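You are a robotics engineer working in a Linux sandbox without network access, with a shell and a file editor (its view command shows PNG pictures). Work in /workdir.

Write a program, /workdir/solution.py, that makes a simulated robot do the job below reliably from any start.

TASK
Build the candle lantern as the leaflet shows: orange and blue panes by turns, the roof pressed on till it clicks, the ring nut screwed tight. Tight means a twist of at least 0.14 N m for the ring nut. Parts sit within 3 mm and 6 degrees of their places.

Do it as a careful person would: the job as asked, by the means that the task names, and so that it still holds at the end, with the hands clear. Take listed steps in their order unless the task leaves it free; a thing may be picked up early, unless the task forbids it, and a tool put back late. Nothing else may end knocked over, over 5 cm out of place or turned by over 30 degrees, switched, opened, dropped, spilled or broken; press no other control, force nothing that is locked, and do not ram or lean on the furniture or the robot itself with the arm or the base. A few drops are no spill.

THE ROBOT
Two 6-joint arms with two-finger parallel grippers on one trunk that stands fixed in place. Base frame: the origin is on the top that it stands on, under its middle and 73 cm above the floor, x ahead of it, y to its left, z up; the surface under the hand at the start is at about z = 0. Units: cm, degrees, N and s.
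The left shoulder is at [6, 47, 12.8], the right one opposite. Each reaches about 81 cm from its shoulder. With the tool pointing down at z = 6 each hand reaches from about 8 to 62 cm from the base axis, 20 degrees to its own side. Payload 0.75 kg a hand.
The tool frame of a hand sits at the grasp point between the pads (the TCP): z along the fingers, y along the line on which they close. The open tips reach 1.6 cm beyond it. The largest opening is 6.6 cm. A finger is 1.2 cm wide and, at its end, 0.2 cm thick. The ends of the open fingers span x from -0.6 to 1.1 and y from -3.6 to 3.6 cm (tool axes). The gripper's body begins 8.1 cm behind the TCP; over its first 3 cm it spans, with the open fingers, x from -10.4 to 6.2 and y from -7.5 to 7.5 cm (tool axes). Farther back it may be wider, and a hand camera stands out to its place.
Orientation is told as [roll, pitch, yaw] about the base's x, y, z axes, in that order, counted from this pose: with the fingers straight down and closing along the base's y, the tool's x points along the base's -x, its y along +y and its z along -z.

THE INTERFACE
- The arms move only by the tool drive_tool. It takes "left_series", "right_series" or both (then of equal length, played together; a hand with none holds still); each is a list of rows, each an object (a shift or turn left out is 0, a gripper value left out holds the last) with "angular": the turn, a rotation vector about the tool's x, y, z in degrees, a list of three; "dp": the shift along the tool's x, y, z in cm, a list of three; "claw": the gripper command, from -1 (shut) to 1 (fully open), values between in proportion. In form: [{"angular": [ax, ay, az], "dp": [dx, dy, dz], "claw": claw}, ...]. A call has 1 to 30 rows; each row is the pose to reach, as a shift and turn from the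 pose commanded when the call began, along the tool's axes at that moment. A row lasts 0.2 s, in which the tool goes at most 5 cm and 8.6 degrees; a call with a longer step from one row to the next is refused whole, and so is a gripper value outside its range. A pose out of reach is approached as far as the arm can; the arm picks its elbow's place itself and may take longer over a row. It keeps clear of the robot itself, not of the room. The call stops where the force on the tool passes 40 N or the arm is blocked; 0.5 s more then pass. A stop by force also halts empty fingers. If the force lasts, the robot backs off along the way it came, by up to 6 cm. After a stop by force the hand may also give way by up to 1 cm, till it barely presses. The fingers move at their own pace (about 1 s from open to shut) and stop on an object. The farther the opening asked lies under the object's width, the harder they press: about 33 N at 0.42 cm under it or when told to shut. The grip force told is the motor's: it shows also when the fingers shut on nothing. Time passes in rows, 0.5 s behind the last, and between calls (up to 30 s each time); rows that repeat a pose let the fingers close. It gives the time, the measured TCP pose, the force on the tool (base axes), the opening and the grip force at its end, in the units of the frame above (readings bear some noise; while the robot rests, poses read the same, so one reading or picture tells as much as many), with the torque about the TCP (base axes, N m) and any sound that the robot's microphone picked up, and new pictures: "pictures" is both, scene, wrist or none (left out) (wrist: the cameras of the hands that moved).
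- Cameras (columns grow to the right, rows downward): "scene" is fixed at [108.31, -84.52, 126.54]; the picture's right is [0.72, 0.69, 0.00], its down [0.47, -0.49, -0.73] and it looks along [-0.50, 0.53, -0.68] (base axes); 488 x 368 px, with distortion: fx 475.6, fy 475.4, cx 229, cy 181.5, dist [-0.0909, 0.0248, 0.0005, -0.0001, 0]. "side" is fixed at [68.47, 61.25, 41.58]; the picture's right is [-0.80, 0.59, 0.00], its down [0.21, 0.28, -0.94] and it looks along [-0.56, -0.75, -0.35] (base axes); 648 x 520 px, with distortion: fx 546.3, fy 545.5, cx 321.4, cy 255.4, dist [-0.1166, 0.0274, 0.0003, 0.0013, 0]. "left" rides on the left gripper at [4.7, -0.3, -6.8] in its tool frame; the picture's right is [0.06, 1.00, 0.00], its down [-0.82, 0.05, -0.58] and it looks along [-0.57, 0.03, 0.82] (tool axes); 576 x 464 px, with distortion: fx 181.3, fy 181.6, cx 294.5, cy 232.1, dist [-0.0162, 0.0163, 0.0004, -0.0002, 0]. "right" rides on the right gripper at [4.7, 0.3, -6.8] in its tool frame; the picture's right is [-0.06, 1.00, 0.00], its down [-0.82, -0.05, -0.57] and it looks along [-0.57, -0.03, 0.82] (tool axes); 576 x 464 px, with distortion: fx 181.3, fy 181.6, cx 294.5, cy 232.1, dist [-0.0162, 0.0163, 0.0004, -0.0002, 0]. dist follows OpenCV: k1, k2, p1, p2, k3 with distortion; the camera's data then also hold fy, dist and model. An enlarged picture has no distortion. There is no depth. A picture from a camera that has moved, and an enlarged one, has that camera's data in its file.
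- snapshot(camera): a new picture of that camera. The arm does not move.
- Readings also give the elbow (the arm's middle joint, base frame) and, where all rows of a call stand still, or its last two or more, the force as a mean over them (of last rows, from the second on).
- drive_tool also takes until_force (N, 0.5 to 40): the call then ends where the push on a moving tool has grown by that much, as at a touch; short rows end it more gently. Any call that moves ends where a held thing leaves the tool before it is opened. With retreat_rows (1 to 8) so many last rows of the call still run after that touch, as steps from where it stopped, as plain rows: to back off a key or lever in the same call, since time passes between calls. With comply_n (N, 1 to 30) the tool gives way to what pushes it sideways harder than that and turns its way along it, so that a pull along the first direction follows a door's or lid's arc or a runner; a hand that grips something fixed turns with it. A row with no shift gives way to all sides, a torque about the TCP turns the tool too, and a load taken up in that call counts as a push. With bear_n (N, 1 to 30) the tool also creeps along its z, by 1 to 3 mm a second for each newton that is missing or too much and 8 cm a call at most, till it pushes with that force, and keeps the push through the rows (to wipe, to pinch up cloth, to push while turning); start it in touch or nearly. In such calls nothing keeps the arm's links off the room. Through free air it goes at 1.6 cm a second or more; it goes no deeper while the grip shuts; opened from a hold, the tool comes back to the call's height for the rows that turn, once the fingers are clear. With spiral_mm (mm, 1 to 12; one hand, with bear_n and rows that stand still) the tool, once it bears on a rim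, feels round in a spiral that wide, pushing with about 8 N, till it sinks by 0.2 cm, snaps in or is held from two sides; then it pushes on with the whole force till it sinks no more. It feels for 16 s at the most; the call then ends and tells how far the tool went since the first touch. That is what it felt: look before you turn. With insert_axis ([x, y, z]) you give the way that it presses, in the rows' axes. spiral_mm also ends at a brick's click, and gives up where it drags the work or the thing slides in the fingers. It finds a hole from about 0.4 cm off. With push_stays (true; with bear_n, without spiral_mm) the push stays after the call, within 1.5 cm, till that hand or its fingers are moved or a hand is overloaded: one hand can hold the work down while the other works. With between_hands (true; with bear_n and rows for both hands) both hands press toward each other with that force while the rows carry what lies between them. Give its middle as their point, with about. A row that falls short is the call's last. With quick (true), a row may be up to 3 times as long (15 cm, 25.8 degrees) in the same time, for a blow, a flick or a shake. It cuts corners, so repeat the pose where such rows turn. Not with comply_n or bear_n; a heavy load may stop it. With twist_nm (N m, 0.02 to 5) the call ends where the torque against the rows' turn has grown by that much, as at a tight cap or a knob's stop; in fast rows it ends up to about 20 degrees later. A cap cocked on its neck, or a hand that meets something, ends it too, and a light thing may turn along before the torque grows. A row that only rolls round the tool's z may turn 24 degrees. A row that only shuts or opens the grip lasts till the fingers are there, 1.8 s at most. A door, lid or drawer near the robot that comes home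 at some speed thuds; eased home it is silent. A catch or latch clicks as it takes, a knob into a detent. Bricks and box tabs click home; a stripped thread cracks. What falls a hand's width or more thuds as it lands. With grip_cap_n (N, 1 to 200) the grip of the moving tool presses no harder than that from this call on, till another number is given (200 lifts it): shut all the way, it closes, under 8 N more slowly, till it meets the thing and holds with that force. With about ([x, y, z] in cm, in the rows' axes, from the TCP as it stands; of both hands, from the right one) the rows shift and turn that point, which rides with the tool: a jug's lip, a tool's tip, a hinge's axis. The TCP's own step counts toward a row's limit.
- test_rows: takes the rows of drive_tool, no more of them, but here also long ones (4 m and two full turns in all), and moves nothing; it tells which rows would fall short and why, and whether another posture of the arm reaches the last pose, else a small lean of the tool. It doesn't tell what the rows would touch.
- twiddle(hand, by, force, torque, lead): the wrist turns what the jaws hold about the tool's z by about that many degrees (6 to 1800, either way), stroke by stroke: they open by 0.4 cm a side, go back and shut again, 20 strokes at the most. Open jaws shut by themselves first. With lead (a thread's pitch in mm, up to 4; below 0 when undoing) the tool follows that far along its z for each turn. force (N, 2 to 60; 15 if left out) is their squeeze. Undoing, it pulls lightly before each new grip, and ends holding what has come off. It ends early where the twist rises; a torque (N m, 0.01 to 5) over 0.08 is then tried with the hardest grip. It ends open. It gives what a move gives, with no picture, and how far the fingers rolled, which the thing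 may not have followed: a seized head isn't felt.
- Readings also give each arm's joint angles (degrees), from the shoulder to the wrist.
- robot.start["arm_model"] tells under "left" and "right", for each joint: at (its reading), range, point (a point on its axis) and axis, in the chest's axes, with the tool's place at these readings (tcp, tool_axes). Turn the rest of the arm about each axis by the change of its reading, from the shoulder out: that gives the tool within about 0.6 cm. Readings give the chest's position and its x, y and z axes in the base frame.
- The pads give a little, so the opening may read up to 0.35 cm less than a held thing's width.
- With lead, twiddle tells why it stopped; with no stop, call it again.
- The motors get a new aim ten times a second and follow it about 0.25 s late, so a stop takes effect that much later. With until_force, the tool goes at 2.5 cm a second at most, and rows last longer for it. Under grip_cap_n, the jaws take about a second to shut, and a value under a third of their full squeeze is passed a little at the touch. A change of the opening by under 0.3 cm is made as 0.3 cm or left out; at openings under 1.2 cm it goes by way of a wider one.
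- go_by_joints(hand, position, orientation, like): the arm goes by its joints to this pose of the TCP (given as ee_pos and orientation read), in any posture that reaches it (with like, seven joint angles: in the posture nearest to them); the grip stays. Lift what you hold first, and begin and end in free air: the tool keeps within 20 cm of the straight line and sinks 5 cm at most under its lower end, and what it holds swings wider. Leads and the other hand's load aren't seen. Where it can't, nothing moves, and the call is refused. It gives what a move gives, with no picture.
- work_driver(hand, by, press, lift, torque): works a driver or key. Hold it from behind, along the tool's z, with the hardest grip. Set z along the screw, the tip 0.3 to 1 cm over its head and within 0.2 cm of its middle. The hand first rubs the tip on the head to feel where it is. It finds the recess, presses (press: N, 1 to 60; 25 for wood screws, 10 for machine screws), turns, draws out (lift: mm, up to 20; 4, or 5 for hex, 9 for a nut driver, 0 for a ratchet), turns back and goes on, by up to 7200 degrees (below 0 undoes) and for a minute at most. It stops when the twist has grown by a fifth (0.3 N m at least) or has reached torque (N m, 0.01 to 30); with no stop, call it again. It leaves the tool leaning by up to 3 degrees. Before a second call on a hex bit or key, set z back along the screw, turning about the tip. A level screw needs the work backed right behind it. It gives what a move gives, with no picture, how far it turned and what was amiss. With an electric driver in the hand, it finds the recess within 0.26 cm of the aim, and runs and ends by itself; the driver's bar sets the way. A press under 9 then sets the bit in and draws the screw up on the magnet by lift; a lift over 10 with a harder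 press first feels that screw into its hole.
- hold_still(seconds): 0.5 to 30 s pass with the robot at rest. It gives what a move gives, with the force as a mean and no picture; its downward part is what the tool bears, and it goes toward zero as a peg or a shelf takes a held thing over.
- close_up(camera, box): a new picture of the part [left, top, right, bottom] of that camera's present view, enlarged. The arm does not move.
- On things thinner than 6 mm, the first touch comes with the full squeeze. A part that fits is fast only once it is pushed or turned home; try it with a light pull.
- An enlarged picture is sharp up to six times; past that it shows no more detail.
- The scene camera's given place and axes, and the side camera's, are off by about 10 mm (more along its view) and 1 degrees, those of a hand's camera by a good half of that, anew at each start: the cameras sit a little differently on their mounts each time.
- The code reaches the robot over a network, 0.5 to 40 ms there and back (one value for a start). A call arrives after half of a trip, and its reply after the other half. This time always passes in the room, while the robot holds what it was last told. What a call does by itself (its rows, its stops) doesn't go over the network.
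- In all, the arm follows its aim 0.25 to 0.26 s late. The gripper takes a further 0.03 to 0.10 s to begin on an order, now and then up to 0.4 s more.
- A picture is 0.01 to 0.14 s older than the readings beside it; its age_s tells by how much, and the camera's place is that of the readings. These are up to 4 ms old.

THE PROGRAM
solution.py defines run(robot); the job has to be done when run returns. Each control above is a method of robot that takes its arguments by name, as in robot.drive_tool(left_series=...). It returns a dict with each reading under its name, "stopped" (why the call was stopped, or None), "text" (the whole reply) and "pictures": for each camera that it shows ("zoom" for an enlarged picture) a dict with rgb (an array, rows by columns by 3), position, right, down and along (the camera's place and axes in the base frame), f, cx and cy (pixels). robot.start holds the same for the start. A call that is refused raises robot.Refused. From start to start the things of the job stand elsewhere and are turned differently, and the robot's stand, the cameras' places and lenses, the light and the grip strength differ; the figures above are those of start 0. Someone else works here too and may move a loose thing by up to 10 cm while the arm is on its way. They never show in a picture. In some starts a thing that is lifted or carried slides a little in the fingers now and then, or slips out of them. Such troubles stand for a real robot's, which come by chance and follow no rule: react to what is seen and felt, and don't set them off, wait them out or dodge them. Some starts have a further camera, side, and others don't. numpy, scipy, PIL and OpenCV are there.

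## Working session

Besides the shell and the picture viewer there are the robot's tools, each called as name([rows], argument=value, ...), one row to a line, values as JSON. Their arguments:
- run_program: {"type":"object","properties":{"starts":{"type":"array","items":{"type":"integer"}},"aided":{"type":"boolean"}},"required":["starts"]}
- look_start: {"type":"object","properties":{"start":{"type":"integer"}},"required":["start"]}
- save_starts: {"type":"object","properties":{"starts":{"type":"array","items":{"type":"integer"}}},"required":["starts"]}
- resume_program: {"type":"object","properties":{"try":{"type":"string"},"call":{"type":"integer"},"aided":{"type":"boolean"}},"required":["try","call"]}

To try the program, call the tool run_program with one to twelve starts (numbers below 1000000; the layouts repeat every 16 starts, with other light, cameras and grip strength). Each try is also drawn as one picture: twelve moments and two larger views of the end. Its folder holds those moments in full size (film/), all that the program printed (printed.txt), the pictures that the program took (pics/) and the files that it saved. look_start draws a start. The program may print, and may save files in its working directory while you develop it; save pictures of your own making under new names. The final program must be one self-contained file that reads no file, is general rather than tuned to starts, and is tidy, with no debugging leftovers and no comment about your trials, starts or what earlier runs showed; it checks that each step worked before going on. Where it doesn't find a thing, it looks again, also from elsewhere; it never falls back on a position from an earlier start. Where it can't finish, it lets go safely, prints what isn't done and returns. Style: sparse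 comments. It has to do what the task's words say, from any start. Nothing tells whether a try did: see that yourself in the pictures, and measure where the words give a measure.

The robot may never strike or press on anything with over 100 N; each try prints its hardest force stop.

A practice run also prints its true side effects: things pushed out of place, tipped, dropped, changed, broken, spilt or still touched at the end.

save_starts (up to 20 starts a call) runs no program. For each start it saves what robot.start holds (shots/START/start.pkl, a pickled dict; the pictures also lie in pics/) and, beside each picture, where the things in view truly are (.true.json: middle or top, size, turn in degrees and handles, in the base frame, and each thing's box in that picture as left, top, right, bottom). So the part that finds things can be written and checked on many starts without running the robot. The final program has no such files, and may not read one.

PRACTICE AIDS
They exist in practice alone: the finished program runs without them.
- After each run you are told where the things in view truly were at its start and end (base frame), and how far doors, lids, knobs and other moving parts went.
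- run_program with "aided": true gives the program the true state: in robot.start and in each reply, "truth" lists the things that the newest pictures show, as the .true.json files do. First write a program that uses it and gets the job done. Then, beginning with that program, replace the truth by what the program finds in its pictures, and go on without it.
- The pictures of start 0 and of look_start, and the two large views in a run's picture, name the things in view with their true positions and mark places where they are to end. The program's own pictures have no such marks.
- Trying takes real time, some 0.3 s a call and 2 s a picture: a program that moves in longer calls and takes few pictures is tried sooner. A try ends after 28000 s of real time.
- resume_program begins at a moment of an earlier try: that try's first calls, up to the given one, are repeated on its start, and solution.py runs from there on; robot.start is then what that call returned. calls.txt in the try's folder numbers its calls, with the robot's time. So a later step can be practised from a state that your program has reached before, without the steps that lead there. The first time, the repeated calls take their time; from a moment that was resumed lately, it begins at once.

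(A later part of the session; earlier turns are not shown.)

```bash
cd /workdir && cat src/f_hand.py src/g_scene.py
```

```text
# ---------------------------------------------------------------- one arm with its hand and camera

OPEN = 6.6
BASE_DOUBT = np.array([0.35, 0.35, 0.1, 0.04, 0.04, 0.04])
JOINT_DOUBT = np.array([1.2, 0.35, 0.35, 2.5, 2.0, 2.2])
MOUNT_DOUBT = np.array([0.55, 0.55, 1.2, 0.55, 0.55, 0.45])
WOBBLE = np.array([0.06, 0.06, 0.06, 0.14, 0.14, 0.14])
SHOULDER, ROLL = np.eye(6)[[1, 5]]
STOP_SCATTER = np.array([0.06, 0.22, 0.12, 0.12, 0.12, 0.15])


class Trouble(Exception):
    """A step did not go as meant."""


class Stopped(Trouble):
    """The robot ended a move early."""


class Missing(Trouble):
    def __init__(self, thing):
        super().__init__(f'the {thing.name} is not where it was')
        self.thing = thing


class Lost(Trouble):
    """A thing is nowhere to be seen."""


class Hand:
    """Joint angles are those that the robot reads; poses are the calibrated ones."""

    def __init__(self, robot, side, belief, sounds):
        self.robot, self.sounds, self.side, self.sign = robot, sounds, side, 1 if side == 'left' else -1
        self.arm = Kinematics((6, 47 * self.sign, 12.8))
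        self.base = Unknown(belief, np.eye(4), BASE_DOUBT)
        self.offsets = Unknown(belief, np.zeros(6), JOINT_DOUBT)
        self.mount = Unknown(belief, np.eye(4), MOUNT_DOUBT)
        self.wobble = Unknown(belief, np.eye(4), WOBBLE)
        self.held = self.other = self.q = None
        self.claw, self.width = 1.0, 0.0
        self.take(robot.start)
        self.aim, self.rest = self.q, self.arm.inverse(pose((31, 41 * self.sign, 26), down(-13 * self.sign)))
        self.first = View(robot.start['pictures'][side])
        self.lens, self.cast = inv(self.arm.forward(self.q)) @ self.first.read, table_colour(self.first)

    def take(self, reply):
        angles = Rotation.from_euler('xyz', reply[self.side + '_orientation'], degrees=True)
        T = pose(reply[self.side + '_ee_pos'], angles.as_matrix() @ DOWN)
        joints = np.array(reply[self.side + '_joint angles'])[[0, 1, 3, 4, 5, 6]]
        joints = joints * [-self.sign, 1, 1, -self.sign, 1, -self.sign]
        q = self.arm.inverse(T)
        self.stand(q if q is not None and np.abs(q - joints).max() < 1 else joints)
        self.opening = reply[self.side + '_grip_width']
        self.force, self.torque = np.array(reply[self.side + '_wrist_force']), np.array(reply[self.side + '_torque'])

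    def stand(self, q):
        """What calibration leaves unexplained fades as the arm leaves a posture."""
        if self.q is not None:
            keep = np.exp(-norm(q - self.q) / 25)
            self.wobble.value = screw(keep * unscrew(self.wobble.value))
            self.wobble.loosen(WOBBLE * np.sqrt(1 - keep ** 2), keep=keep)
        self.q = q

    def forget_calibration(self):
        for unknown, doubt in ((self.base, BASE_DOUBT), (self.offsets, JOINT_DOUBT), (self.mount, MOUNT_DOUBT)):
            unknown.loosen(doubt, keep=0.0)

    def pose_at(self, q):
        return self.base.value @ self.arm.forward(q + self.offsets.value) @ self.wobble.value

    @property
    def pose(self):
        return self.pose_at(self.q)

    def twists(self, q):
        _, points, axes = self.arm.chain(q + self.offsets.value)
        return np.c_[np.radians(np.cross(points, axes)), axes].T

    def linearised(self, q=None):
        q = self.q if q is None else q
        T = self.pose_at(q)
        return T, self.base.jacobian(np.eye(6)) + self.offsets.jacobian(self.twists(q)) + self.wobble.jacobian(adjoint(T))

    def eye(self, q=None):
        T, J = self.linearised(q)
        T = T @ self.lens @ self.mount.value
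        return T, J + self.mount.jacobian(adjoint(T))

    def joints_for(self, T, bend=16.0):
        """Joint angles for a pose, or None if it is too near a joint's end or a singular posture."""
        q = self.arm.inverse(inv(self.base.value) @ T @ inv(self.wobble.value))
        if q is None:
            return None
        q = q - self.offsets.value
        inside = (q > JOINT_RANGE[:, 0] + 4).all() and (q < JOINT_RANGE[:, 1] - 4).all()
        return q if inside and q[2] > UPPER_ARM_LEAN + bend and q[4] > 18 else None

    def line(self, start, end, step=1.0):
        """Joint angles along a straight move, or None."""
        d = unscrew(inv(start) @ end)
        shares = np.linspace(0, 1, 2 + int(max(norm(d[:3]), norm(d[3:]) / 5) / step))
        path = [self.joints_for(start @ screw(d * s), bend=10.0) for s in shares]
        if any(q is None for q in path) or np.abs(np.diff(path, axis=0)).max() > 40:
            return None

    def body(self, q=None, opening=None):
        """Fingers, palm, forearm and upper arm as (solid, pose)."""
        q = self.q if q is None else q
        T, (_, points, axes) = self.pose_at(q), self.arm.chain(q + self.offsets.value)
        links = [(LINK, pose(end, np.c_[way, axes[2], np.cross(way, axes[2])]))
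                 for end, way in ((points[3], axes[3]), (points[2], (points[2] - points[1]) / UPPER_ARM))]
        return [(fingers(round(self.opening if opening is None else opening, 1)), T), (PALM, T)] + links

    def command_for(self, q, way):
        """Soft joints sag and stick: the command that brings them to q when they move this way (-1, 0, 1)."""
        points = self.arm.chain(q)[1] - self.arm.shoulder
        load = 0.075 * norm(points[2, :2]) + 0.105 * norm(points[3, :2])
        sag = np.array([0, 0.35 + 0.176 * load, 0.265, 0, 0.06, 0])
        friction = np.array([0.13, 0.575 + 0.084 * load, 0.485, 0.18, 0.26, 0.24])
        return q - sag + friction * way

    def send(self, commands, **options):
        """Play joint commands as rows of tool poses."""
        commands = [np.asarray(q, float) for q in commands]
        while commands:
            origin, rows, last = inv(self.arm.forward(self.aim)), [], self.aim
            while commands and len(rows) < 30:
                step = unscrew(inv(self.arm.forward(last)) @ self.arm.forward(commands[0]))
                if norm(step[:3]) > 4.8 or norm(step[3:]) > 8.0:
                    commands.insert(0, (last + commands[0]) / 2)
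                    continue
                d = unscrew(origin @ self.arm.forward(commands[0]))
                if norm(d[3:]) > 150:
                    break
                rows.append({'dp': d[:3].tolist(), 'angular': d[3:].tolist(), 'claw': self.claw})
                last = commands.pop(0)
            self.call(self.robot.drive_tool, last, **{self.side + '_series': rows}, **options)

    def call(self, control, aim, **arguments):
        try:
            reply = control(**arguments)
        except self.robot.Refused as refusal:
            raise Trouble(f'the {self.side} arm refused: {refusal}') from None
        self.take(reply)
        self.sounds += [line for line in reply['text'].splitlines() if line.startswith('heard')]
        self.aim = self.q if reply['stopped'] else aim
        if reply['stopped']:
            raise Stopped(f"the {self.side} arm {reply['stopped']}")

    def synchronise(self):
        """Make the commanded pose known again. The hand must be in free air."""
        q = self.command_for(self.q, 0)
        T = self.arm.forward(q)
        angles = Rotation.from_matrix(T[:3, :3] @ DOWN).as_euler('xyz', degrees=True)
        self.call(self.robot.go_by_joints, q, hand=self.side, position=T[:3, 3].tolist(), orientation=angles.tolist())

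    def follow(self, path, speed=3.5, **options):
        """Go along joint waypoints, easing in and out; speed is in cm a row."""
        path = np.vstack([self.q, path])
        path = np.vstack([np.linspace(a, b, 2 + int(np.abs(b - a).max() / 4))[:-1] for a, b in zip(path, path[1:])]
                         + [path[-1]])
        poses = [self.arm.forward(q) for q in path]
        steps = np.array([unscrew(inv(a) @ b) for a, b in zip(poses, poses[1:])])
        rows = np.max([norm(steps[:, :3], axis=1) / speed, norm(steps[:, 3:], axis=1) / 7.5,
                       np.abs(np.diff(path, axis=0)).max(1) / 10], axis=0)
        marks = np.r_[0, np.cumsum(rows + 1e-6)]
        count = int(marks[-1]) + 3
        pace = np.cumsum(np.minimum(np.minimum(np.arange(1, count + 1), np.arange(count, 0, -1)), 2.5))
        commands, anchor, way = [], self.q, np.zeros(6)
        for mark in pace / pace[-1] * marks[-1]:
            q = np.array([np.interp(mark, marks, column) for column in path.T])
            moved = np.abs(q - anchor) > 0.08
            way, anchor = np.where(moved, np.sign(q - anchor), way), np.where(moved, q, anchor)
            commands.append(self.command_for(q, way))
        self.send(commands + commands[-1:], **options)

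    def slide(self, T, speed=1.5, **options):
        path = self.line(self.pose, T)
        if path is None:
            raise Trouble(f'the {self.side} arm cannot reach')
        self.follow(path[1:], speed, **options)

    def settle(self, T, tip=(0, 0, 0), tolerance=(0.05, 0.05, 0.25, 0.8, 0.8, 0.8), tries=12, up=Z):
        """Nudge as few joints as will do, till the point `tip` of the hand is where the pose T puts it."""
        extra, scale = np.zeros((6, 2)), np.diag(tolerance)
        scale[:3, 2] = up * tolerance[2]
        for _ in range(tries):
            here = apply(self.pose, tip)
            error = np.linalg.solve(scale, np.r_[apply(T, tip) - here, rotvec(T @ inv(self.pose))])
            if norm(error) < 1.5:
                break
            J = np.linalg.solve(scale, adjoint(pose(-here)) @ self.twists(self.q))
            best, step = np.inf, None
            for chosen in map(np.array, product((False, True), repeat=6)):
                if chosen.any():
                    trial = np.zeros(6)
                    A = J[:, chosen]
                    trial[chosen] = np.linalg.solve(A.T @ A + 0.05 * np.eye(chosen.sum()), A.T @ error)
                    trial = np.sign(trial) * np.maximum(np.abs(trial), 1.5 * STOP_SCATTER)
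                    cost = norm(error - J @ trial) ** 2 + 0.5 * norm(A * STOP_SCATTER[chosen]) ** 2
                    if cost < best:
                        best, step = cost, trial
            before, way, side = self.q, np.sign(step), (step > 0).astype(int)
            self.send([self.command_for(before + step, way) + way * extra[range(6), side]] * 2)
            gone = (self.q - before) * way
            short = np.where(gone < 0.04, np.minimum(np.abs(step), STOP_SCATTER), 0.6 * (np.abs(step) - gone))
            extra[range(6), side] += np.where(way != 0, np.clip(short, -0.4, 0.4), 0)

    def rise(self, height):
        """Go straight up, as far of the way as the arm reaches."""
        for share in (1.0, 0.7, 0.4):
            path = self.line(self.pose, pose(Z * height * share) @ self.pose)
            if path is not None:
                return self.follow(path[1:], 1.5)

    def dip(self, T, tip, before=0.45, beyond=0.65):
        """Line up over the pose T, then go down through it by the shoulder alone, so that the other joints stay put."""
        way = (adjoint(pose(-apply(T, tip))) @ self.twists(self.q))[:3, 1]
        self.settle(pose(before * way / way[2]) @ T, tip, up=way / way[2])
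        start, goal = self.q, T[2, 3] - beyond
        step = SHOULDER * (goal - self.pose[2, 3]) / way[2]
        for extra in (0.0, 0.35, 0.7, 1.05):
            self.send([self.command_for(start + step * s, SHOULDER) + SHOULDER * extra for s in (0.5, 1, 1)])
            if self.pose[2, 3] < goal + 0.2 or self.force[2] > 10:
                break
        self.relax()

    def relax(self):
        self.send([self.command_for(self.q, 0)] * 2)

    def press(self, done, limit):
        """Bear down, little by little, till done() or up to a force. Tells whether it is done."""
        start, roll = self.pose, ROLL * (self.aim - self.q)
        depth = 0.3
        while depth < 6 and not done() and self.force[2] < limit:
            q = self.joints_for(pose(-Z * depth) @ start, bend=5.0)
            if q is None:
                break
            self.send([self.command_for(q, SHOULDER) + roll] * 3)
            depth += 0.35 if self.force[2] < 28 else 0.15
        return done()

    def wind(self, roll):
        """Roll the wrist to this angle. Tells whether a growing twist stopped it."""
        angles = np.linspace(0, roll - self.aim[5], 2 + int(abs(roll - self.aim[5]) / 5))[1:]
        try:
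            self.send(self.aim + np.outer(angles, ROLL), twist_nm=0.12)
        except Stopped:
            if norm(self.force) > 30:
                raise
            return True
        return False

    @property
    def twist(self):
        return -self.torque @ self.arm.forward(self.q)[:3, 2]

    def grip(self, opening):
        self.claw = float(np.clip(opening / 3.3 - 1, -1, 1))
        self.relax()
        for _ in range(4):
            before = self.opening
            self.send([self.aim] * 2)
            if abs(self.opening - before) < 0.03:
                break

    @property
    def gripping(self):
        """Whether the shut fingers have something of the expected width between them."""
        return max(self.width - 0.45, 0.05) < self.opening < self.width + 0.35

    def pixels(self, points, q=None):
        """Where points lie in the camera's whole picture."""
        return self.first.project(apply(inv(self.eye(q)[0]), points))

    def look(self, points=None):
        """A picture, enlarged to show these points if any are given."""
        if points is None:
            return self.view(self.robot.snapshot(camera=self.side)['pictures'][self.side])
        size = np.array([self.first.width, self.first.height])
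        pixels = np.clip(self.pixels(points), 0, size)
        half = size / 2 * np.clip(((np.ptp(pixels, axis=0) + 16) / size).max(), 1 / 6, 0.95)
        middle = np.clip((pixels.min(0) + pixels.max(0)) / 2, half, size - half)
        box = np.r_[middle - half, middle + half].round().astype(int).tolist()
        return self.view(self.robot.close_up(camera=self.side, box=box)['pictures']['zoom'])

    def view(self, picture):
        view = View(picture, self.cast)
        view.hand, view.q, view.opening, view.other = self, self.q, self.opening, self.other.body()
        return view


# ---------------------------------------------------------------- the bench: seeing things and moving among them

UNTOUCHED = (0.03, 0.03, 0.01, 0.05, 0.05, 0.2)
NUDGED = (0.3, 0.3, 0.02, 0.1, 0.1, 2.5)
ROUGH = (1.5, 1.5, 0.03, 0.15, 0.15, 8.0)
STAR = np.vstack([np.eye(3), -np.eye(3)])
EDGE_BIAS, FIT_BIAS = 0.04, np.array([0.02, 0.02, 0.02, 0.1, 0.1, 0.1])


class Bench:
    def __init__(self, robot):
        self.belief = belief = Belief()
        self.sounds = []
        self.hands = self.left, self.right = [Hand(robot, side, belief, self.sounds) for side in ('left', 'right')]
        self.left.other, self.right.other = self.right, self.left
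        self.things = [Thing(belief, kind) for kind in KINDS]
        self.frame, self.roof, self.holder, self.nut, self.candle = self.things
        self.panes, self.racks = {}, {}
        for colour in ('orange', 'blue'):
            self.panes[colour] = [Thing(belief, Kind(colour + ' pane', colour, PANE, PANE, PANE_RESTS)) for _ in range(3)]
            self.racks[colour] = Thing(belief, Kind('rack', None, RACK, RACK, []))
            self.things += [*self.panes[colour], self.racks[colour]]
            for k, pane in enumerate(self.panes[colour]):
                pane.slot = pose((0, PANE_PITCH * (k - 1), RACK_FLOOR))
        self.stand_in = Thing(belief, KINDS[0])
        self.random, self.setbacks, self.spent = np.random.default_rng(0), 0, []

    # ---- seeing

    def screens(self, view, thing):
        """A test for points that are hidden or have the thing's own colour behind them.

        It takes the points and the thing's pose in the camera's axes; what is fitted to the thing goes along with it.
        """
        hand, eye = view.hand, view.hand.eye(view.q)[0]
        others = [(t, 4 if t.colour == thing.colour else 1) for t in self.things if t.found and t is not thing]
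        fixed = [(*part, 1) for part in hand.body(view.q, view.opening)[:1] + view.other + [(FIXTURES, np.eye(4))]]
        fixed += [(t.shape, t.pose, depth) for t, depth in others if t.parent is not thing]
        fixed = [(solid, inv(T) @ eye, depth) for solid, T, depth in fixed]

        def hidden(points, seen):
            result = np.zeros(len(points), bool)
            riding = [(t.shape, inv(seen @ t.place.value), depth) for t, depth in others if t.parent is thing]
            for solid, T, depth in fixed + riding:
                rays, middle = points @ T[:3, :3].T, solid.middle - T[:3, 3]
                near = norm(np.cross(rays, middle), axis=1) < solid.radius * norm(rays, axis=1)
                if near.any():
                    result[near] |= solid.hides(T[:3, 3], apply(T, depth * points[near]))
            return result
        return hidden

    def match(self, thing, view):
        """Fit the thing's outline in a view. Gives the fit, its surprise and the arguments for the update."""
        T, spread, H = self.belief.predict(view.hand.eye(view.q), thing.linearised())
        shape, hidden = thing.shape, self.screens(view, thing)
        middle, about = apply(T, shape.middle), adjoint(pose(shape.middle))
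        depth = np.r_[middle @ T[:3, :3], 0, 0, 0] * EDGE_BIAS / shape.radius
        spread = spread + about @ (np.diag(FIT_BIAS ** 2) + np.outer(depth, depth)) @ about.T
        centred = np.linalg.solve(about, np.linalg.solve(about, spread).T)
        sideways = np.cross(middle @ T[:3, :3] / norm(middle), np.eye(3))
        scale = view.f / max(middle[2], 3.0)
        turning = np.radians(np.sqrt(np.trace(centred[3:, 3:]))) * shape.radius * scale
        reach = 2.2 * np.hypot(np.sqrt(np.trace(sideways @ centred[:3, :3] @ sideways.T)) * scale, turning)
        fit = fit_outline(view, shape, T, thing.colour, hidden, T, spread, min(reach, 45))
        if fit.share < 0.85 and reach > 25:
            start = overlap_shift(view, shape, T, view.colour(thing.colour), 1.5 * reach)[0]
            other = fit_outline(view, shape, start, thing.colour, hidden, T, spread, np.clip(turning, 15, 35))
            fit = other if other.share > fit.share + 0.03 else fit
        shift = unscrew(inv(T) @ fit.pose)
        return fit, np.sqrt(shift @ np.linalg.solve(spread, shift)), (H, spread, shift, fit.information)

    def observe(self, thing, view, *doubts):
        """Correct the belief by a view, allowing for each of the doubts in turn till the outline fits."""
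        for doubt in doubts or [np.zeros(6)]:
            before = self.belief.covariance.copy()
            thing.doubt(doubt)
            fit, surprise, update = self.match(thing, view)
            if fit.share > 0.68 and surprise < 6:
                self.belief.update(*update)
                return True
            self.belief.covariance = before
        return False

    def shows(self, view, thing, points, colour):
        """How much of a colour the picture has at each of these points of a thing that can be seen."""
        T = inv(view.hand.eye(view.q)[0]) @ thing.pose
        points = apply(T, points)
        pixels = view.project(points)
        return sample(view.colour(colour), pixels[None])[0][view.inside(pixels) & ~self.screens(view, thing)(points, T)]

    def in_sight(self, hand, q, points, solids):
        """The share of the points that the camera would see from a posture."""
        eye = hand.eye(q)[0][:3, 3]
        solids = solids + hand.body(q, OPEN)[:1] + [(FIXTURES, np.eye(4))]
        hidden = np.any([solid.hides(apply(inv(T), eye), apply(inv(T), points)) for solid, T in solids], axis=0)
        return np.mean(hand.first.inside(hand.pixels(points, q), 10) & ~hidden)

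    def sight(self, hand, thing, *doubts):
        return self.observe(thing, self.look_at(hand, thing, margin=1.5), *doubts)

    def look_at(self, hand, *things, margin=0.8):
        points = np.vstack([apply(t.pose, t.bulk.points) for t in things])
        return hand.look((points[:, None] + margin * STAR).reshape(-1, 3))

    # ---- moving

    @property
    def floor(self):
        """The hands stay above any thing whose place is not known."""
        return max([0] + [t.bulk.points[:, 2].max() + 1 for t in self.things if not t.found and t.colour])

    def obstacles(self, hand, ignore=()):
        other = hand.other
        solids = [(FIXTURES, np.eye(4)), (LEAFLET, np.eye(4))] + (other.body() if other not in ignore else [])
        return solids + [(t.bulk, t.pose) for t in self.things if t.found and t is not hand.held and t not in ignore]

    def clearance(self, hand, q, obstacles, opening=None, table=True, enough=6.0):
        parts = hand.body(q, opening)[:3]
        if hand.held:
            parts.append((hand.held.bulk, parts[0][1] @ hand.held.place.value))
        least = enough
        for part, T in parts:
            points, middle = apply(T, part.skin), apply(T, part.middle)
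            if table or part is PALM:
                least = min(least, points[:, 2].min() - (self.floor if table else 0))
            for solid, S in obstacles:
                centre = apply(S, solid.middle)
                if norm(centre - middle) < solid.radius + part.radius + least:
                    near = points[norm(points - centre, axis=1) < solid.radius + max(least, 0)]
                    if len(near):
                        least = min(least, solid.distance(apply(inv(S), near)).min())
        return least

    def route(self, hand, goal, margin=2.5):
        """Joint waypoints to the goal that keep clear of everything known, or None."""
        obstacles = self.obstacles(hand)
        ends = [(q, self.clearance(hand, q, obstacles)) for q in (hand.q, goal)]
        lever = np.array([0.8, 0.8, 0.6, 0.35, 0.35, 0.18])

        @lru_cache(maxsize=None)
        def free(a, b):
            a, b, share = np.array(a), np.array(b), 0.0
            while share <= 1:
                q = a + (b - a) * share
                need = min([margin] + [gap - 0.25 + 0.2 * norm((q - end) * lever) for end, gap in ends])
                gap = self.clearance(hand, q, obstacles)
                if gap < need:
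                    return False
                share += max(gap - need, 0.7) / max(norm((b - a) * lever), 1e-3)
            return True

        def raised(q):
            T = hand.pose_at(q)
            inward = toward(q[0] + 180)
            options = [q] + [hand.joints_for(pose(Z * up + inward * back) @ T)
                             for up, back in ((4, 0), (8, 0), (11, 1), (9, 5), (15, 0), (15, 7), (21, 4), (21, 12))]
            return [q for q in options if q is not None]

        detours = [None] + [np.r_[hand.rest[0] - hand.sign * swing, hand.rest[1:5], (hand.q[5] + goal[5]) / 2]
                            for swing in (0, 25, 50)]
        paths = [[hand.q, a] + ([] if via is None else [via]) + [b, goal]
                 for a in raised(hand.q) for via in detours for b in raised(goal)]
        paths.sort(key=lambda path: norm(np.diff(path, axis=0) * lever, axis=1).sum())
        return next((path[1:] for path in paths if all(free(tuple(a), tuple(b)) for a, b in zip(path, path[1:]))), None)

    def go(self, hand, goal):
        other = hand.other
        crowded = other.held is None and self.clearance(hand, goal, other.body(), table=False) < 3
        path = None if crowded else self.route(hand, goal)
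        if path is None:
            away = norm(other.q - other.rest) > 10 and self.route(other, other.rest)
            if away:
                other.follow(away)
            path = self.route(hand, goal) or self.route(hand, goal, margin=1.2)
        if path is None:
            raise Trouble(f'no free way for the {hand.side} arm')
        hand.follow(path)

    def park(self, hand):
        if norm(hand.q - hand.rest) > 10:
            self.go(hand, hand.rest)

    def vantage(self, hand, point, distance, azimuth, elevation, lean=(0, 0, 0)):
        """Joint angles that put the camera there, with the point in the free part of its picture."""
        eye = point + distance * (np.cos(np.radians(elevation)) * toward(azimuth) + np.sin(np.radians(elevation)) * Z)
        bearing = 90 - elevation
        R = down(azimuth + 180) @ turn(Y, np.clip(bearing, 35, 58) - bearing) @ turn(lean, 1)
        return hand.joints_for(pose(eye - R @ hand.lens[:3, 3], R))
```

```bash
cd /workdir && cat src/c_vision.py; cat dev.py; cat tmp/drop.py | tail -60; cat build.py stub.sh; cat tmp/v.py tmp/ls.py tmp/tr.py; cat offline.py
```

```text
# ---------------------------------------------------------------- pictures and outline fitting

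def ramp(value, middle, width):
    return np.clip((value - middle) / (2 * width) + 0.5, 0, 1)


Fit = namedtuple('Fit', 'pose information share count')


class View:
    """An undistorted picture with its log colour ratios, counted from the table's colour (`cast`)."""

    def __init__(self, picture, cast=(0.0, 0.0)):
        rgb = np.asarray(picture['rgb'])
        self.f, self.centre = picture['f'], np.array([picture['cx'], picture['cy']])
        self.height, self.width = rgb.shape[:2]
        if picture.get('dist') is not None:
            K = np.array([[self.f, 0, self.centre[0]], [0, self.f, self.centre[1]], [0, 0, 1]])
            raw = K.copy()
            raw[1, 1] = picture.get('fy', self.f)
            maps = cv2.initUndistortRectifyMap(raw, np.array(picture['dist'], float), None, K,
                                               (self.width, self.height), cv2.CV_32FC1)
            rgb = cv2.remap(rgb, *maps, cv2.INTER_LINEAR, borderMode=cv2.BORDER_REPLICATE)
        axes = np.array([picture['right'], picture['down'], picture['along']], float).T
        self.read = pose(picture['position'], Rotation.from_matrix(axes).as_matrix())
        self.rgb, self.colours = rgb, {}
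        log = np.log(cv2.GaussianBlur(rgb.astype(np.float32), (0, 0), 0.7) + 12)
        self.light = log[..., 1]
        self.red = log[..., 0] - self.light - np.float32(cast[0])
        self.blue = log[..., 2] - self.light + 0.13 * (self.light - 5) - np.float32(cast[1])

    def project(self, points):
        points = np.asarray(points, float)
        return self.centre + self.f * points[..., :2] / np.maximum(points[..., 2:], 0.3)

    def rays(self, pixels):
        xy = (np.asarray(pixels, float) - self.centre) / self.f
        return np.concatenate([xy, np.ones_like(xy[..., :1])], -1)

    def inside(self, pixels, margin=1):
        return ((pixels >= margin) & (pixels < [self.width - 1 - margin, self.height - 1 - margin])).all(-1)

    def colour(self, name):
        """How surely each pixel has this colour, from 0 to 1. Wax in the shade is no more than 'pale'."""
        if name not in self.colours:
            red, blue, light = self.red, self.blue, self.light
            warm = red + 0.28 * np.minimum(blue, 0)
            self.colours[name] = {
                'green': lambda: ramp(-red, 0.27, 0.14) * ramp(-blue, -0.36, 0.1),
                'orange': lambda: np.maximum(ramp(warm + 0.2 * np.clip(blue, 0, 0.2), 0.11, 0.08), ramp(red, 0.3, 0.06)),
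                'blue': lambda: ramp(blue, 0.3, 0.2),
                'brass': lambda: ramp(-blue, 0.24, 0.16) * ramp(-warm, -0.15, 0.06),
                'wax': lambda: ramp(blue - red, 0.12, 0.06) * ramp(light, 4.7, 0.15) * self.colour('pale'),
                'pale': lambda: ramp(-np.abs(red + 0.04), -0.24, 0.06) * ramp(-np.abs(blue + 0.03), -0.37, 0.08) * ramp(light, 4.15, 0.2),
            }[name]()
        return self.colours[name]


def sample(image, pixels):
    pixels = np.asarray(pixels, np.float32)
    return cv2.remap(image, pixels[..., 0], pixels[..., 1], cv2.INTER_LINEAR, borderMode=cv2.BORDER_REPLICATE)


def table_colour(view):
    spots = np.stack(np.meshgrid(np.arange(10, 38), np.arange(-40, 40), 0), -1).reshape(-1, 3)
    pixels = view.project(apply(inv(view.read), spots))
    pixels = pixels[view.inside(pixels) & (pixels[:, 1] < 0.45 * view.height)][None]
    red, blue = sample(view.red, pixels), sample(view.blue, pixels)
    wood = (np.abs(red - 0.13) < 0.15) & (np.abs(blue + 0.2) < 0.15)
    return (np.median(red[wood]), np.median(blue[wood])) if wood.sum() > 50 else (0.13, -0.2)


class Solid:
    """A union of convex pieces, each given by its corners."""

    def __init__(self, pieces):
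        self.pieces = [np.asarray(piece, float) for piece in pieces]
        self.points = np.vstack(self.pieces)
        self.starts = np.cumsum([0] + [len(piece) for piece in self.pieces])
        self.middle = (self.points.min(0) + self.points.max(0)) / 2
        self.radius = norm(self.points - self.middle, axis=1).max()

    @cached_property
    def hulls(self):
        return [ConvexHull(piece) for piece in self.pieces]

    @cached_property
    def planes(self):
        planes = [np.unique(hull.equations.round(4), axis=0) for hull in self.hulls]
        return np.vstack(planes), np.cumsum([0] + [len(p) for p in planes[:-1]])

    @cached_property
    def skin(self):
        """Points spread over the surface, about 1.3 cm apart."""
        points = []
        for hull in self.hulls:
            for a, b, c in hull.points[hull.simplices]:
                n = int(max(norm(a - b), norm(b - c), norm(c - a)) / 0.9) + 1
                i, j = np.triu_indices(n + 1)
                points.append(a + np.outer(i / n, b - a) + np.outer((n - j) / n, c - a))
        points = np.vstack([self.points] + points)
        return points[np.unique(np.round(points / 1.3), axis=0, return_index=True)[1]]

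    def distance(self, points):
        """Lower bound on each point's distance from the solid; negative inside."""
        planes, starts = self.planes
        return np.maximum.reduceat(points @ planes[:, :3].T + planes[:, 3], starts, axis=1).min(1)

    def hides(self, eye, points):
        """Which of the points lie behind the solid as seen from `eye`."""
        planes, starts = self.planes
        first, last = planes[:, :3] @ eye + planes[:, 3], points @ planes[:, :3].T + planes[:, 3]
        crossing = first / np.where(first == last, 1e-9, first - last)
        enter = np.where(first > 0, np.where(last < first, crossing, 2), 0)
        leave = np.where((first <= 0) & (last > 0), crossing, 1)
        return (np.maximum.reduceat(enter, starts, axis=1) < np.minimum.reduceat(leave, starts, axis=1)).any(1)

    def outlines(self, view, T):
        points = apply(T, self.points)
        pixels = np.clip(view.project(points), -2e4, 2e4)
        loops = [a + cv2.convexHull(pixels[a:b].astype(np.float32), returnPoints=False)[:, 0]
                 for a, b in zip(self.starts, self.starts[1:]) if points[a:b, 2].max() > 0.3]
        return points, pixels, loops

    def mask(self, view, T, outlines=None):
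        _, pixels, loops = outlines or self.outlines(view, T)
        mask = np.zeros((view.height, view.width), np.uint8)
        for loop in loops:
            cv2.fillConvexPoly(mask, np.round(pixels[loop] * 16).astype(np.int32), 1, cv2.LINE_8, 4)
        return mask

    def contour(self, view, T, spacing):
        """Points on the silhouette (in the solid's axes), their pixels and outward normals, and the mask."""
        outlines = points, pixels, loops = self.outlines(view, T)
        mask = self.mask(view, T, outlines).astype(np.float32)
        if not loops:
            return np.zeros((0, 3)), np.zeros((0, 2)), np.zeros((0, 2)), mask
        a, b = np.concatenate(loops), np.concatenate([np.roll(loop, -1) for loop in loops])
        along = pixels[b] - pixels[a]
        length = np.maximum(norm(along, axis=1), 1e-6)
        ends = np.cumsum(np.minimum(length, 1000))
        marks = np.arange(spacing / 2, ends[-1], spacing)
        k = np.searchsorted(ends, marks)
        share = 1 - (ends[k] - marks) / np.minimum(length[k], 1000)
        a, b = a[k], b[k]
        share = share * points[a, 2] / (share * points[a, 2] + (1 - share) * points[b, 2])
        own = self.points[a] + (self.points[b] - self.points[a]) * share[:, None]
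        seen = apply(T, own)
        at = view.project(seen)
        normal = along[k][:, ::-1] * [1, -1] / length[k, None]
        keep = view.inside(at, 3) & (seen[:, 2] > 0.5)
        if keep.any():
            keep[keep] = sample(mask, at[keep, None] + normal[keep, None] * np.array([[1.6], [3.0]])).max(1) < 0.3
        return own[keep], at[keep], normal[keep], mask


def peak(curves):
    """Sub-sample place of each row's maximum."""
    k = np.clip(curves.argmax(1), 1, curves.shape[1] - 2)
    before, top, after = (curves[np.arange(len(k)), k + i] for i in (-1, 0, 1))
    bend = np.minimum(before - 2 * top + after, -1e-6)
    return k + np.clip(0.5 * (before - after) / bend, -1, 1), top


def edge_curves(view, solid, T, colour, hidden, reach):
    """Points on the silhouette, with how much of an edge the picture shows at each step along their normals."""
    own, at, normal, mask = solid.contour(view, T, 5.0)
    step = max(1.0, reach / 10)
    if len(own):
        beside = view.rays(at[:, None] + normal[:, None] * np.array([[-3.0], [3.0]]) * step) * apply(T, own)[:, 2, None, None]
        keep = ~hidden(beside.reshape(-1, 3), T).reshape(-1, 2).any(1)
        own, at, normal = own[keep], at[keep], normal[keep]
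    if len(own) < 8:
        return None
    shifts, half = int(np.ceil(reach / step)) + 1, 4 if reach < 4 else 7
    line = at[:, None] + normal[:, None] * step * np.arange(-shifts - half, shifts + half + 1)[:, None]
    template = sample(mask, line[:, shifts:shifts + 2 * half + 1])
    template[:, half - 1:half + 2] = [1, 0.5, 0]
    window = np.exp(-(np.arange(-half, half + 1) / (0.7 * half)) ** 2)
    template = (template - (template @ window / window.sum())[:, None]) * window
    template /= np.abs(template).sum(1, keepdims=True) / 2

    def correlate(image, kernel):
        profiles = np.lib.stride_tricks.sliding_window_view(sample(image, line), 2 * half + 1, axis=1)
        return np.einsum('ns...k,nk->ns...', profiles, kernel)

    if colour == 'wax':
        change = norm(correlate(np.dstack([1.2 * view.light, 6 * view.red, 4 * view.blue]), template), axis=2)
        curves = np.tanh(change) * correlate(view.colour('pale'), np.maximum(template, 0)) ** 2
    else:
        curves = correlate(view.colour(colour), template)
    return own, at, normal, curves, step


def consensus(curves, slopes, offset, stiffness):
    """The small change of pose that puts the most points on edges."""
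    random, (count, width) = np.random.default_rng(0), curves.shape
    votes = np.pad(np.tanh(curves / 0.45), ((0, 0), (1, 1))) * min(1.0, 40 / count)
    best, spread = np.zeros(6), np.linalg.inv(stiffness + slopes.T @ slopes / count / (width / 4) ** 2)
    for _ in range(4):
        steps = np.vstack([best, best + random.standard_normal((400, 6)) @ np.linalg.cholesky(spread).T])
        places = np.clip(np.round(steps @ slopes.T + (width + 1) / 2), 0, width + 1).astype(int)
        score = votes[np.arange(count), places].sum(1) - 0.5 * ((steps + offset) @ stiffness * (steps + offset)).sum(1)
        elite = steps[np.argsort(-score)[:16]]
        best, spread = elite[0], 0.8 * np.cov(elite.T) + 0.1 * spread
    return best


def fit_outline(view, solid, start, colour, hidden, prior, spread, reach):
    """Refine a solid's pose in the camera's axes; `spread` is the prior's covariance in the solid's own axes."""
    stiffness = np.eye(7) / 0.6 ** 2
    stiffness[:6, :6] = np.linalg.inv(spread)
    T, swell = start, 0.0
    grain = np.clip(view.f / max(apply(T, solid.middle)[2], 3.0) / 28, 1.0, 2.0)
    ratio = max(reach / (3 * grain), 1.3)

    def slopes():
        seen = apply(T, own)
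        slope = view.f / seen[:, 2:] * np.c_[normal, -(normal * seen[:, :2]).sum(1) / seen[:, 2]] @ T[:3, :3]
        return np.c_[slope, np.radians(np.cross(own, slope)), np.ones(len(own))]

    for stage, reach in enumerate(3 * grain * np.r_[np.geomspace(ratio, 1, 2 + int(2.5 * np.log(ratio))), 1]):
        edges = edge_curves(view, solid, T, colour, hidden, reach)
        if edges is None:
            return Fit(T, np.zeros((6, 6)), 0.0, 0)
        own, at, normal, curves, step = edges
        count, half = len(own), curves.shape[1] // 2
        expected, scale = np.zeros(count), reach / 3.75
        if reach > 5 and stage < 2:
            J = slopes()[:, :6] / step
            guess = consensus(curves, J, unscrew(inv(prior) @ T), stiffness[:6, :6])
            T, expected, scale = T @ screw(guess), J @ guess, 0.6 * scale
        place, strength = peak(curves / (1 + (0.8 * (np.arange(-half, half + 1) - expected[:, None]) / half) ** 2))
        found = at + normal * ((place - half) * step)[:, None]
        trust = ramp(strength, 0.3, 0.15) * min(1.0, 80 / count)
        for _ in range(4):
            miss, J = ((found - view.project(apply(T, own))) * normal).sum(1) - swell, slopes()
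            weight = trust / (scale ** 2 + miss ** 2)
            information = J.T @ (J * weight[:, None])
            offset = np.r_[unscrew(inv(prior) @ T), swell]
            change = np.linalg.solve(information + stiffness, J.T @ (weight * miss) - stiffness @ offset)
            T, swell = T @ screw(change[:6]), swell + change[6]
    share = np.mean((strength > 0.25) & (np.abs(miss) < 1.8 * grain))
    shared = information[6, :6]
    return Fit(T, information[:6, :6] - np.outer(shared, shared) / (information + stiffness)[6, 6], share, count)


def overlap_shift(view, solid, T, image, reach):
    """Swing the solid about the camera to where its mask best covers the colour."""
    shrink = max(1.0, reach / 25)
    small = dict(dsize=None, fx=1 / shrink, fy=1 / shrink, interpolation=cv2.INTER_AREA)
    mask = cv2.resize(solid.mask(view, T).astype(np.float32), **small)
    if mask.sum() < 1:
        return T, 0.0
    pad = int(reach / shrink)
    gain = cv2.copyMakeBorder(cv2.resize(image - 0.4, **small), pad, pad, pad, pad, cv2.BORDER_CONSTANT)
    _, best, _, place = cv2.minMaxLoc(cv2.matchTemplate(gain, mask, cv2.TM_CCORR))
    middle = apply(T, solid.middle)
    moved = view.rays(view.project(middle) + (np.array(place) - pad) * shrink)
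    return pose(R=align(middle, moved)) @ T, best * shrink ** 2
# dev harness: loads src/*, adds truth helpers and logging
import glob,pickle,time,sys,traceback
for _f in sorted(glob.glob('/workdir/src/[a-z]_*.py')): exec(compile(open(_f).read(),_f,'exec'))
np.set_printoptions(suppress=True,linewidth=200,precision=2)
NAMES={'frame':'lantern frame','candle holder':'candle holder','candle':'short candle','roof':'lantern roof','ring nut':'ring nut','orange pane':'orange pane','blue pane':'blue pane','rack':'pane holder'}
def truth_pose(t):
    n=t['name']; x,y,z=t['centre']; z0=t['foot_top_z'][0]
    if n in('lantern frame','lantern roof'): return flat(x,y,t['yaw']+90,z0)
    if n=='ring nut':
        d=toward(t['yaw']-90); return pose(np.array([x,y,1.35])-2.45*d,np.c_[np.cross(Z,d),Z,d])
    if n=='pane holder': return flat(x,y,t['yaw']+90,0)
    return flat(x,y,t['yaw'],z0)
def all_truth(reply,acc=None):
    return reply.get('truth') or []
def seed(b,truth,spread=(.2,.2,.03,.2,.2,2)):
    for th in b.things:
        c=[t for t in truth if t['name']==NAMES[th.name]]
        if 'pane' in th.name and th.name!='rack':
            c.sort(key=lambda t:t['centre'][1]); k=b.panes[th.colour].index(th); c=c[k:k+1]
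        if th.name=='rack': c=[t for t in c if (t['centre'][1]<0)==(th is b.racks['orange'])]
        if c and not th.found: th.put(None,truth_pose(c[0]),spread)
    return [t.name for t in b.things if not t.found]
def layout_truth(robot):
    # true places of everything at the start, from the saved layouts
    tr=robot.start['truth']; fr=[t for t in tr if t['name']=='lantern frame'][0]
    for n in range(16):
        out=[]
        import json
        for f in glob.glob(f'/workdir/shots/{n}/pics/*.true.json'):
            t=json.load(open(f)); t=t.get('things',t) if isinstance(t,dict) else t
            for x in t:
                if not any(o['name']==x['name'] and o['centre']==x['centre'] for o in out): out.append(x)
        if any(o['name']==fr['name'] and norm(np.subtract(o['centre'],fr['centre']))<.15 for o in out): return out
    return tr
class Tap:
    """Wraps robot: keeps the last truth and counts pictures."""
    def __init__(s,robot): s.r=robot; s.start=robot.start; s.Refused=robot.Refused; s.truth=robot.start.get('truth'); s.calls=0; s.last=robot.start
    def __getattr__(s,name):
        def f(**kw):
            r=getattr(s.r,name)(**kw); s.calls+=1; s.last=r
            if r.get('truth'): s.truth=r['truth']
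            return r
        return f
LOG=[]
def INDEX(b,t): return 14 if t.shape is LANTERN else 13 if t is b.stand_in else [b.frame,b.roof,b.holder,b.nut,b.candle,*b.panes['orange'],b.racks['orange'],*b.panes['blue'],b.racks['blue']].index(t)
_view=Hand.view
def _logview(self,picture):
    v=_view(self,picture); b=Hand.bench
    v.index=len(LOG)
    LOG.append(dict(side=self.side,pic={k:(cv2.imencode('.png',np.asarray(x))[1] if k=='rgb' else x) for k,x in picture.items()},q=self.q,opening=self.opening,eye=self.eye()[0],tool=self.pose,
        things={INDEX(b,t):t.pose for t in b.things if t.found},truth=getattr(self.robot,'truth',None),other=(self.other.q,self.other.opening),cast=self.cast,call=self.robot.calls))
    return v
Hand.view=_logview
_match=Bench.match
VERB=[1]
def _logmatch(self,thing,view):
    t=time.process_time(); r=_match(self,thing,view); fit,sur,up=r
    LOG[view.index].setdefault('fits',[]).append((INDEX(self,thing),fit.pose,float(fit.share),float(sur)))
    if VERB[0]==1 or VERB[0]==2 and (fit.share<.8 or sur>3.5 or thing.name in('roof','ring nut')): print('  v%d %s %s share %.2f n %d surprise %.1f shift %s %.2fs'%(view.index,view.hand.side[0],thing.name,fit.share,fit.count,sur,up[2],time.process_time()-t))
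    return r
Bench.match=_logmatch
_binit=Bench.__init__
def _init(self,robot):
    Hand.bench=self; _binit(self,robot)
Bench.__init__=_init
def dump(b):
    pickle.dump(dict(log=LOG,cal={h.side:(h.offsets.value,h.mount.value,h.lens) for h in b.hands}),open('log.pkl','wb'))
ARM=[]
_send=Hand.send
def _logsend(self,commands,**kw):
    try: return _send(self,commands,**kw)
    finally: ARM.append((self.side,self.aim.copy(),self.q.copy(),self.force,self.torque,self.held is not None,self.robot.calls,self.robot.last.get('text','')[:0]))
Hand.send=_logsend
def dump(b):
    pickle.dump(dict(log=LOG,arm=ARM,cal={h.side:(h.offsets.value,h.mount.value,h.lens,h.base.value) for h in b.hands}),open('log.pkl','wb'))
def sound(robot):
    return [l for l in robot.last.get('text','').split('\n') if any(w in l.lower() for w in('sound','click','thud','crack','heard'))]
def rel(b,part): return unscrew(inv(b.frame.pose)@part.pose)
def true_rel(b,robot,name):
    fr=[t for t in robot.truth if t['name']=='lantern frame']
    return [(np.round(np.subtract(t['centre'],fr[0]['centre'])[:2],1).tolist(),t['foot_top_z'],t['tilt']) for t in robot.truth if t['name']==name and fr and norm(np.subtract(t['centre'],fr[0]['centre'])[:2])<8]
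import copyreg
def save_state(b,name):
    hs=[(h,h.robot) for h in b.hands]
    for h,_ in hs: h.robot=None
    shapes={id(v):k for k,v in globals().items() if isinstance(v,Solid)}
    class P(pickle.Pickler):
        def persistent_id(s,o): return shapes.get(id(o))
    P(open(name,'wb')).dump(b)
    for h,r in hs: h.robot=r
    print('STATE',name,'call',hs[0][1].calls)
def load_state(robot,name):
    class U(pickle.Unpickler):
        def persistent_load(s,k): return globals()[k]
    b=U(open(name,'rb')).load(); Hand.bench=b
    for h in b.hands: h.robot=robot
    return b
def errors(b,truth):
    out=[]
    for th in b.things:
        c=[t for t in truth if t['name']==NAMES[th.name]]
        if not th.found: out.append(th.name+' MISSING'); continue
        if not c: continue
        t=min(c,key=lambda t:norm(np.subtract(t['centre'],th.middle))); T=truth_pose(t); e=norm(apply(T,th.shape.middle)-th.middle)
        per={'frame':60,'roof':60,'ring nut':360}.get(th.name,180); ax=2 if th.name=='ring nut' else 0
        a=0 if 'candle' in th.name else wrap(heading(T[:3,ax])-heading(th.pose[:3,ax]),per)
        if e>.45 or abs(a)>4 or abs(T[2,2]-th.pose[2,2])>.3: out.append('%s %.1f %.0f%s'%(th.name,e,a,'' if th.upright else ' lying'))
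    return out
def trace(b,robot,upto=None):
    """Prints one line a step, and troubles with the truth."""
    _p=b.persist; t0=time.time()
    def persist(step,*a):
        try: return _p(step,*a)
        finally:
            part=a[0] if a else {'fit_roof':b.roof,'fit_nut':b.nut}.get(step.__name__)
            NOTE.append('%s c%d v%d'%(part.name.replace(' pane','')[-6:] if part else step.__name__,robot.calls,len(LOG)))
            if step.__name__=='take_stock' and robot.truth: NOTE.append(str(errors(b,layout_truth(robot))))
    b.persist=persist
    _r=b.recover
    def recover(trouble):
        print('   at c%d v%d'%(robot.calls,len(LOG)),[(h.side[0],h.pose[:3,3].round(1).tolist(),h.opening,h.held and h.held.name) for h in b.hands if h.claw<1]); _r(trouble)
    b.recover=recover
NOTE=[]
def main(robot):
    robot=Tap(robot); b=Builder(robot); VERB[0]=0; trace(b,robot)
    try: b.build()
    except Exception: traceback.print_exc(file=sys.stdout,limit=-3)
    print(' | '.join(NOTE),'cpu %.0f'%time.process_time()); dump(b)
STAT=[]
def _true(b,part):
    tr=b.left.robot.truth or []; fr=[t for t in tr if t['name']=='lantern frame']; c=[t for t in tr if t['name']==NAMES[part.name]]
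    if not fr or not c: return None
    t=min(c,key=lambda t:norm(np.subtract(t['centre'],part.middle)))
    return np.r_[np.subtract(t['centre'],fr[0]['centre'])[:2],t['foot_top_z'][0],t['tilt'],t['yaw'],fr[0]['yaw'],fr[0]['tilt']]
_measure=Handler.measure
def _logmeasure(b,hand,*d):
    part=hand.held; before=b.off(part); r=_measure(b,hand,*d)
    STAT.append(dict(ev='measure',name=part.name,ok=r,before=before,off=b.off(part),true=_true(b,part) if hasattr(hand.robot,'truth') else None,P=part.pose,F=b.frame.pose,seat=part.seat,v=len(LOG),call=hand.robot.calls,side=hand.side,held=part.place.value,dipped=bool(STAT and STAT[-1]['ev']=='dip'))); return r
Handler.measure=_logmeasure
_dip=Hand.dip
def _logdip(h,*a,**k):
    _dip(h,*a,**k); STAT.append(dict(ev='dip',name=h.held.name,off=Hand.bench.off(h.held)))
Hand.dip=_logdip
_shut=Handler.shut
def _logshut(b,hand,thing,width):
    try: _shut(b,hand,thing,width)
    finally: STAT.append(dict(ev='shut',name=thing.name,width=width,opening=hand.opening,call=hand.robot.calls))
Handler.shut=_logshut
_seen=Builder.seen_off
def _logseen(b,part,doubt):
    r=_seen(b,part,doubt); STAT.append(dict(ev='seen',name=part.name,off=r,heard=' '.join(b.sounds))); return r
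Builder.seen_off=_logseen
def dump(b):
    pickle.dump(dict(log=LOG,arm=ARM,stat=STAT,cal={h.side:(h.offsets.value,h.mount.value,h.lens,h.base.value) for h in b.hands}),open('log.pkl','wb'))

SOUNDS=[]
_call=Hand.call
def _logcall(h,*a,**k):
    n=len(h.sounds)
    try: _call(h,*a,**k)
    finally:
        for s in h.sounds[n:]: NOTE.append('<%s c%d>'%(s[7:],h.robot.calls))
Hand.call=_logcall
import sys; sys.path.insert(0,'/workdir')
import dev
from dev import *
import zlib
def truth_of(robot,name,b):
    r=robot.r.snapshot(camera='scene'); robot.calls+=1
    return [(t['centre'],t['foot_top_z'],t['tilt']) for t in r['truth'] if t['name']==NAMES[name] and not (name.endswith('pane') and t['tilt']<4)]
def run(robot):
    rng=np.random.default_rng(zlib.crc32(np.asarray(robot.start['pictures']['left']['rgb']).tobytes()))
    robot=Tap(robot); b=Builder(robot); VERB[0]=0; trace(b,robot)
    todo={id(p):1 for p in [b.holder,b.candle,b.panes['orange'][rng.integers(3)],b.panes['blue'][rng.integers(3)],b.roof,b.nut]}
    _send=Hand.send; gone={}
    def send(h,commands,**kw):
        p=h.held
        if p is not None and id(p) in todo and len(commands)>3:
            at=gone.setdefault(id(p),[rng.uniform(2,28)]); last=h.q
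            for k,c in enumerate(commands):
                at[0]-=norm(h.arm.forward(c)[:3,3]-h.arm.forward(last)[:3,3]); last=c
                if at[0]<0:
                    del todo[id(p)]; _send(h,list(commands[:k+1]))
                    here=h.pose[:3,3].round(1); claw=h.claw; h.claw=(h.width+0.7)/3.3-1; _send(h,[h.aim]*4); h.claw=claw; _send(h,[h.aim]*7); _send(h,[h.aim]*7)
                    print('DROP',p.name,'from',here,'->',truth_of(robot,p.name,b),'c%d v%d'%(robot.calls,len(LOG)))
                    raise Stopped('slip')
        return _send(h,commands,**kw)
    Hand.send=send
    _p=b.persist
    def persist(step,*a):
        try: _p(step,*a)
        except Trouble as t:
            print('FAILED',t,'c%d v%d'%(robot.calls,len(LOG)))
            if not a: raise
            for h in b.hands:
                b.back_out(h)
                if h.held: b.set_down(h)
            if a[0] in b.things and not a[0].found: b.things.remove(a[0])
    b.persist=persist
    try: b.build()
    except Exception: traceback.print_exc(file=sys.stdout,limit=-3)
    print(' | '.join(NOTE),'cpu %.0f'%time.process_time()); dump(b)
import glob
open('/workdir/solution.py','w').write(''.join(open(f).read() for f in sorted(glob.glob('/workdir/src/[a-z]_*.py'))))
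printf "import sys; sys.path.insert(0,'/workdir')\nfrom dev import main\ndef run(robot): main(robot)\n" > /workdir/solution.py
import sys; sys.path.insert(0,'/workdir')
from offline import *
d=load(sys.argv[1]); L=d['log']
ims=[]
for i in map(int,sys.argv[3:]):
    im=draw(L[i],1,fits=sys.argv[2]=='f') if sys.argv[2]!='n' else view(L[i]).rgb[...,::-1].copy()
    cv2.putText(im,f"v{i} {L[i]['side']}",(3,14),0,.5,(0,255,255)); ims.append(im)
mont(ims,'tmp/m.png',3 if len(ims)>4 else 2,576,464)
import sys; sys.path.insert(0,'/workdir')
from offline import *
d=load(sys.argv[1]); L=d['log']; a=int(sys.argv[2]) if len(sys.argv)>2 else 0; z=int(sys.argv[3]) if len(sys.argv)>3 else 9999
for i,l in enumerate(L):
    if a<=i<=z: print(i,l['side'][0],'call',l['call'],'f%.0f'%l['pic']['f'],' '.join('%d:%.2f/%.0f'%(f[0],f[2],f[3]) for f in l.get('fits',[])))
import pickle,sys,numpy as np
L=pickle.load(open('runs/%s/log.pkl'%sys.argv[1],'rb'))
a=int(sys.argv[2]); names=sys.argv[3:]
for i,l in enumerate(L['log']):
    if i>=a and l['truth']:
        print(i,l['call'],[(t['name'][-5:],t['centre'],t['foot_top_z'],t['yaw'],t['tilt']) for t in l['truth'] if any(n in t['name'] for n in names)])
from dev import *
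from devlib import overlay
from mont import mont
def load(run):
    f=glob.glob(f'/workdir/runs/{run}*/log.pkl')[0] if not run.startswith('/') else run
    d=pickle.load(open(f,'rb'))
    if 'cast' not in d['log'][0]:
        from devlib import loadpic
        c={s:table_colour(View(loadpic(f[:-7]+f'pics/000_{s}.png'))) for s in('left','right')}
        for l in d['log']: l['cast']=c[l['side']]
    return d
def pic(l):
    p=dict(l['pic']); p['rgb']=cv2.imdecode(p['rgb'],1); return p
def view(l):
    v=View(pic(l),l['cast']); v.eye=l['eye']; return v
TRIO=Solid([np.maximum(apply(pose((0,4*k,.6)),PANE.points),(-9,-9,2.6)) for k in(-1,0,1)])
SHAPES=[FRAME,ROOF,HOLDER,NUT,CANDLE]+([PANE]*3+[RACK])*2+[TRIO,LANTERN]  # runs >= 020
def draw(l,scale=1,which=None,fits=False):
    v=view(l); items=[(SHAPES[i],inv(l['eye'])@T) for i,T in l['things'].items() if which is None or i in which]
    if fits: items=[(SHAPES[f[0]],f[1]) for f in l.get('fits',[])]
    return overlay(v,items,scale)
COLOURS=['green','green','brass','brass','wax']+['orange']*3+[None]+['blue']*3+[None]
def screens(l,i,d=None):
    sol=[(fingers(round(l['opening'],1)),l['tool']),(FIXTURES,np.eye(4))]+[(SHAPES[k],T) for k,T in l['things'].items() if k!=i]
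    if d and 'other' in l and len(list(d['cal'].values())[0])>3:
        o='left' if l['side']=='right' else 'right'; off,_,_,base=d['cal'][o]
        T=base@Kinematics((6,47*(1 if o=='left' else -1),12.8)).forward(l['other'][0]+off)
        sol+=[(fingers(round(l['other'][1],1)),T),(PALM,T)]
    sol=[(s,inv(T)@l['eye']) for s,T in sol]
    return lambda p: np.any([s.hides(T[:3,3],apply(T,p)) for s,T in sol],axis=0)
def ofit(v,l,i,T,spread,hid):
    shape=SHAPES[i]; scale=v.f/max(apply(T,shape.middle)[2],3); about=adjoint(pose(-shape.middle)); doubt=np.sqrt(np.diag(about@spread@about.T))
    turning=np.radians(norm(doubt[3:]))*shape.radius*scale; start,reach=T,2*np.hypot(norm(doubt[:3])*scale,turning)
    return fit_outline(v,shape,start,COLOURS[i],hid,T,spread,min(reach,45))
```

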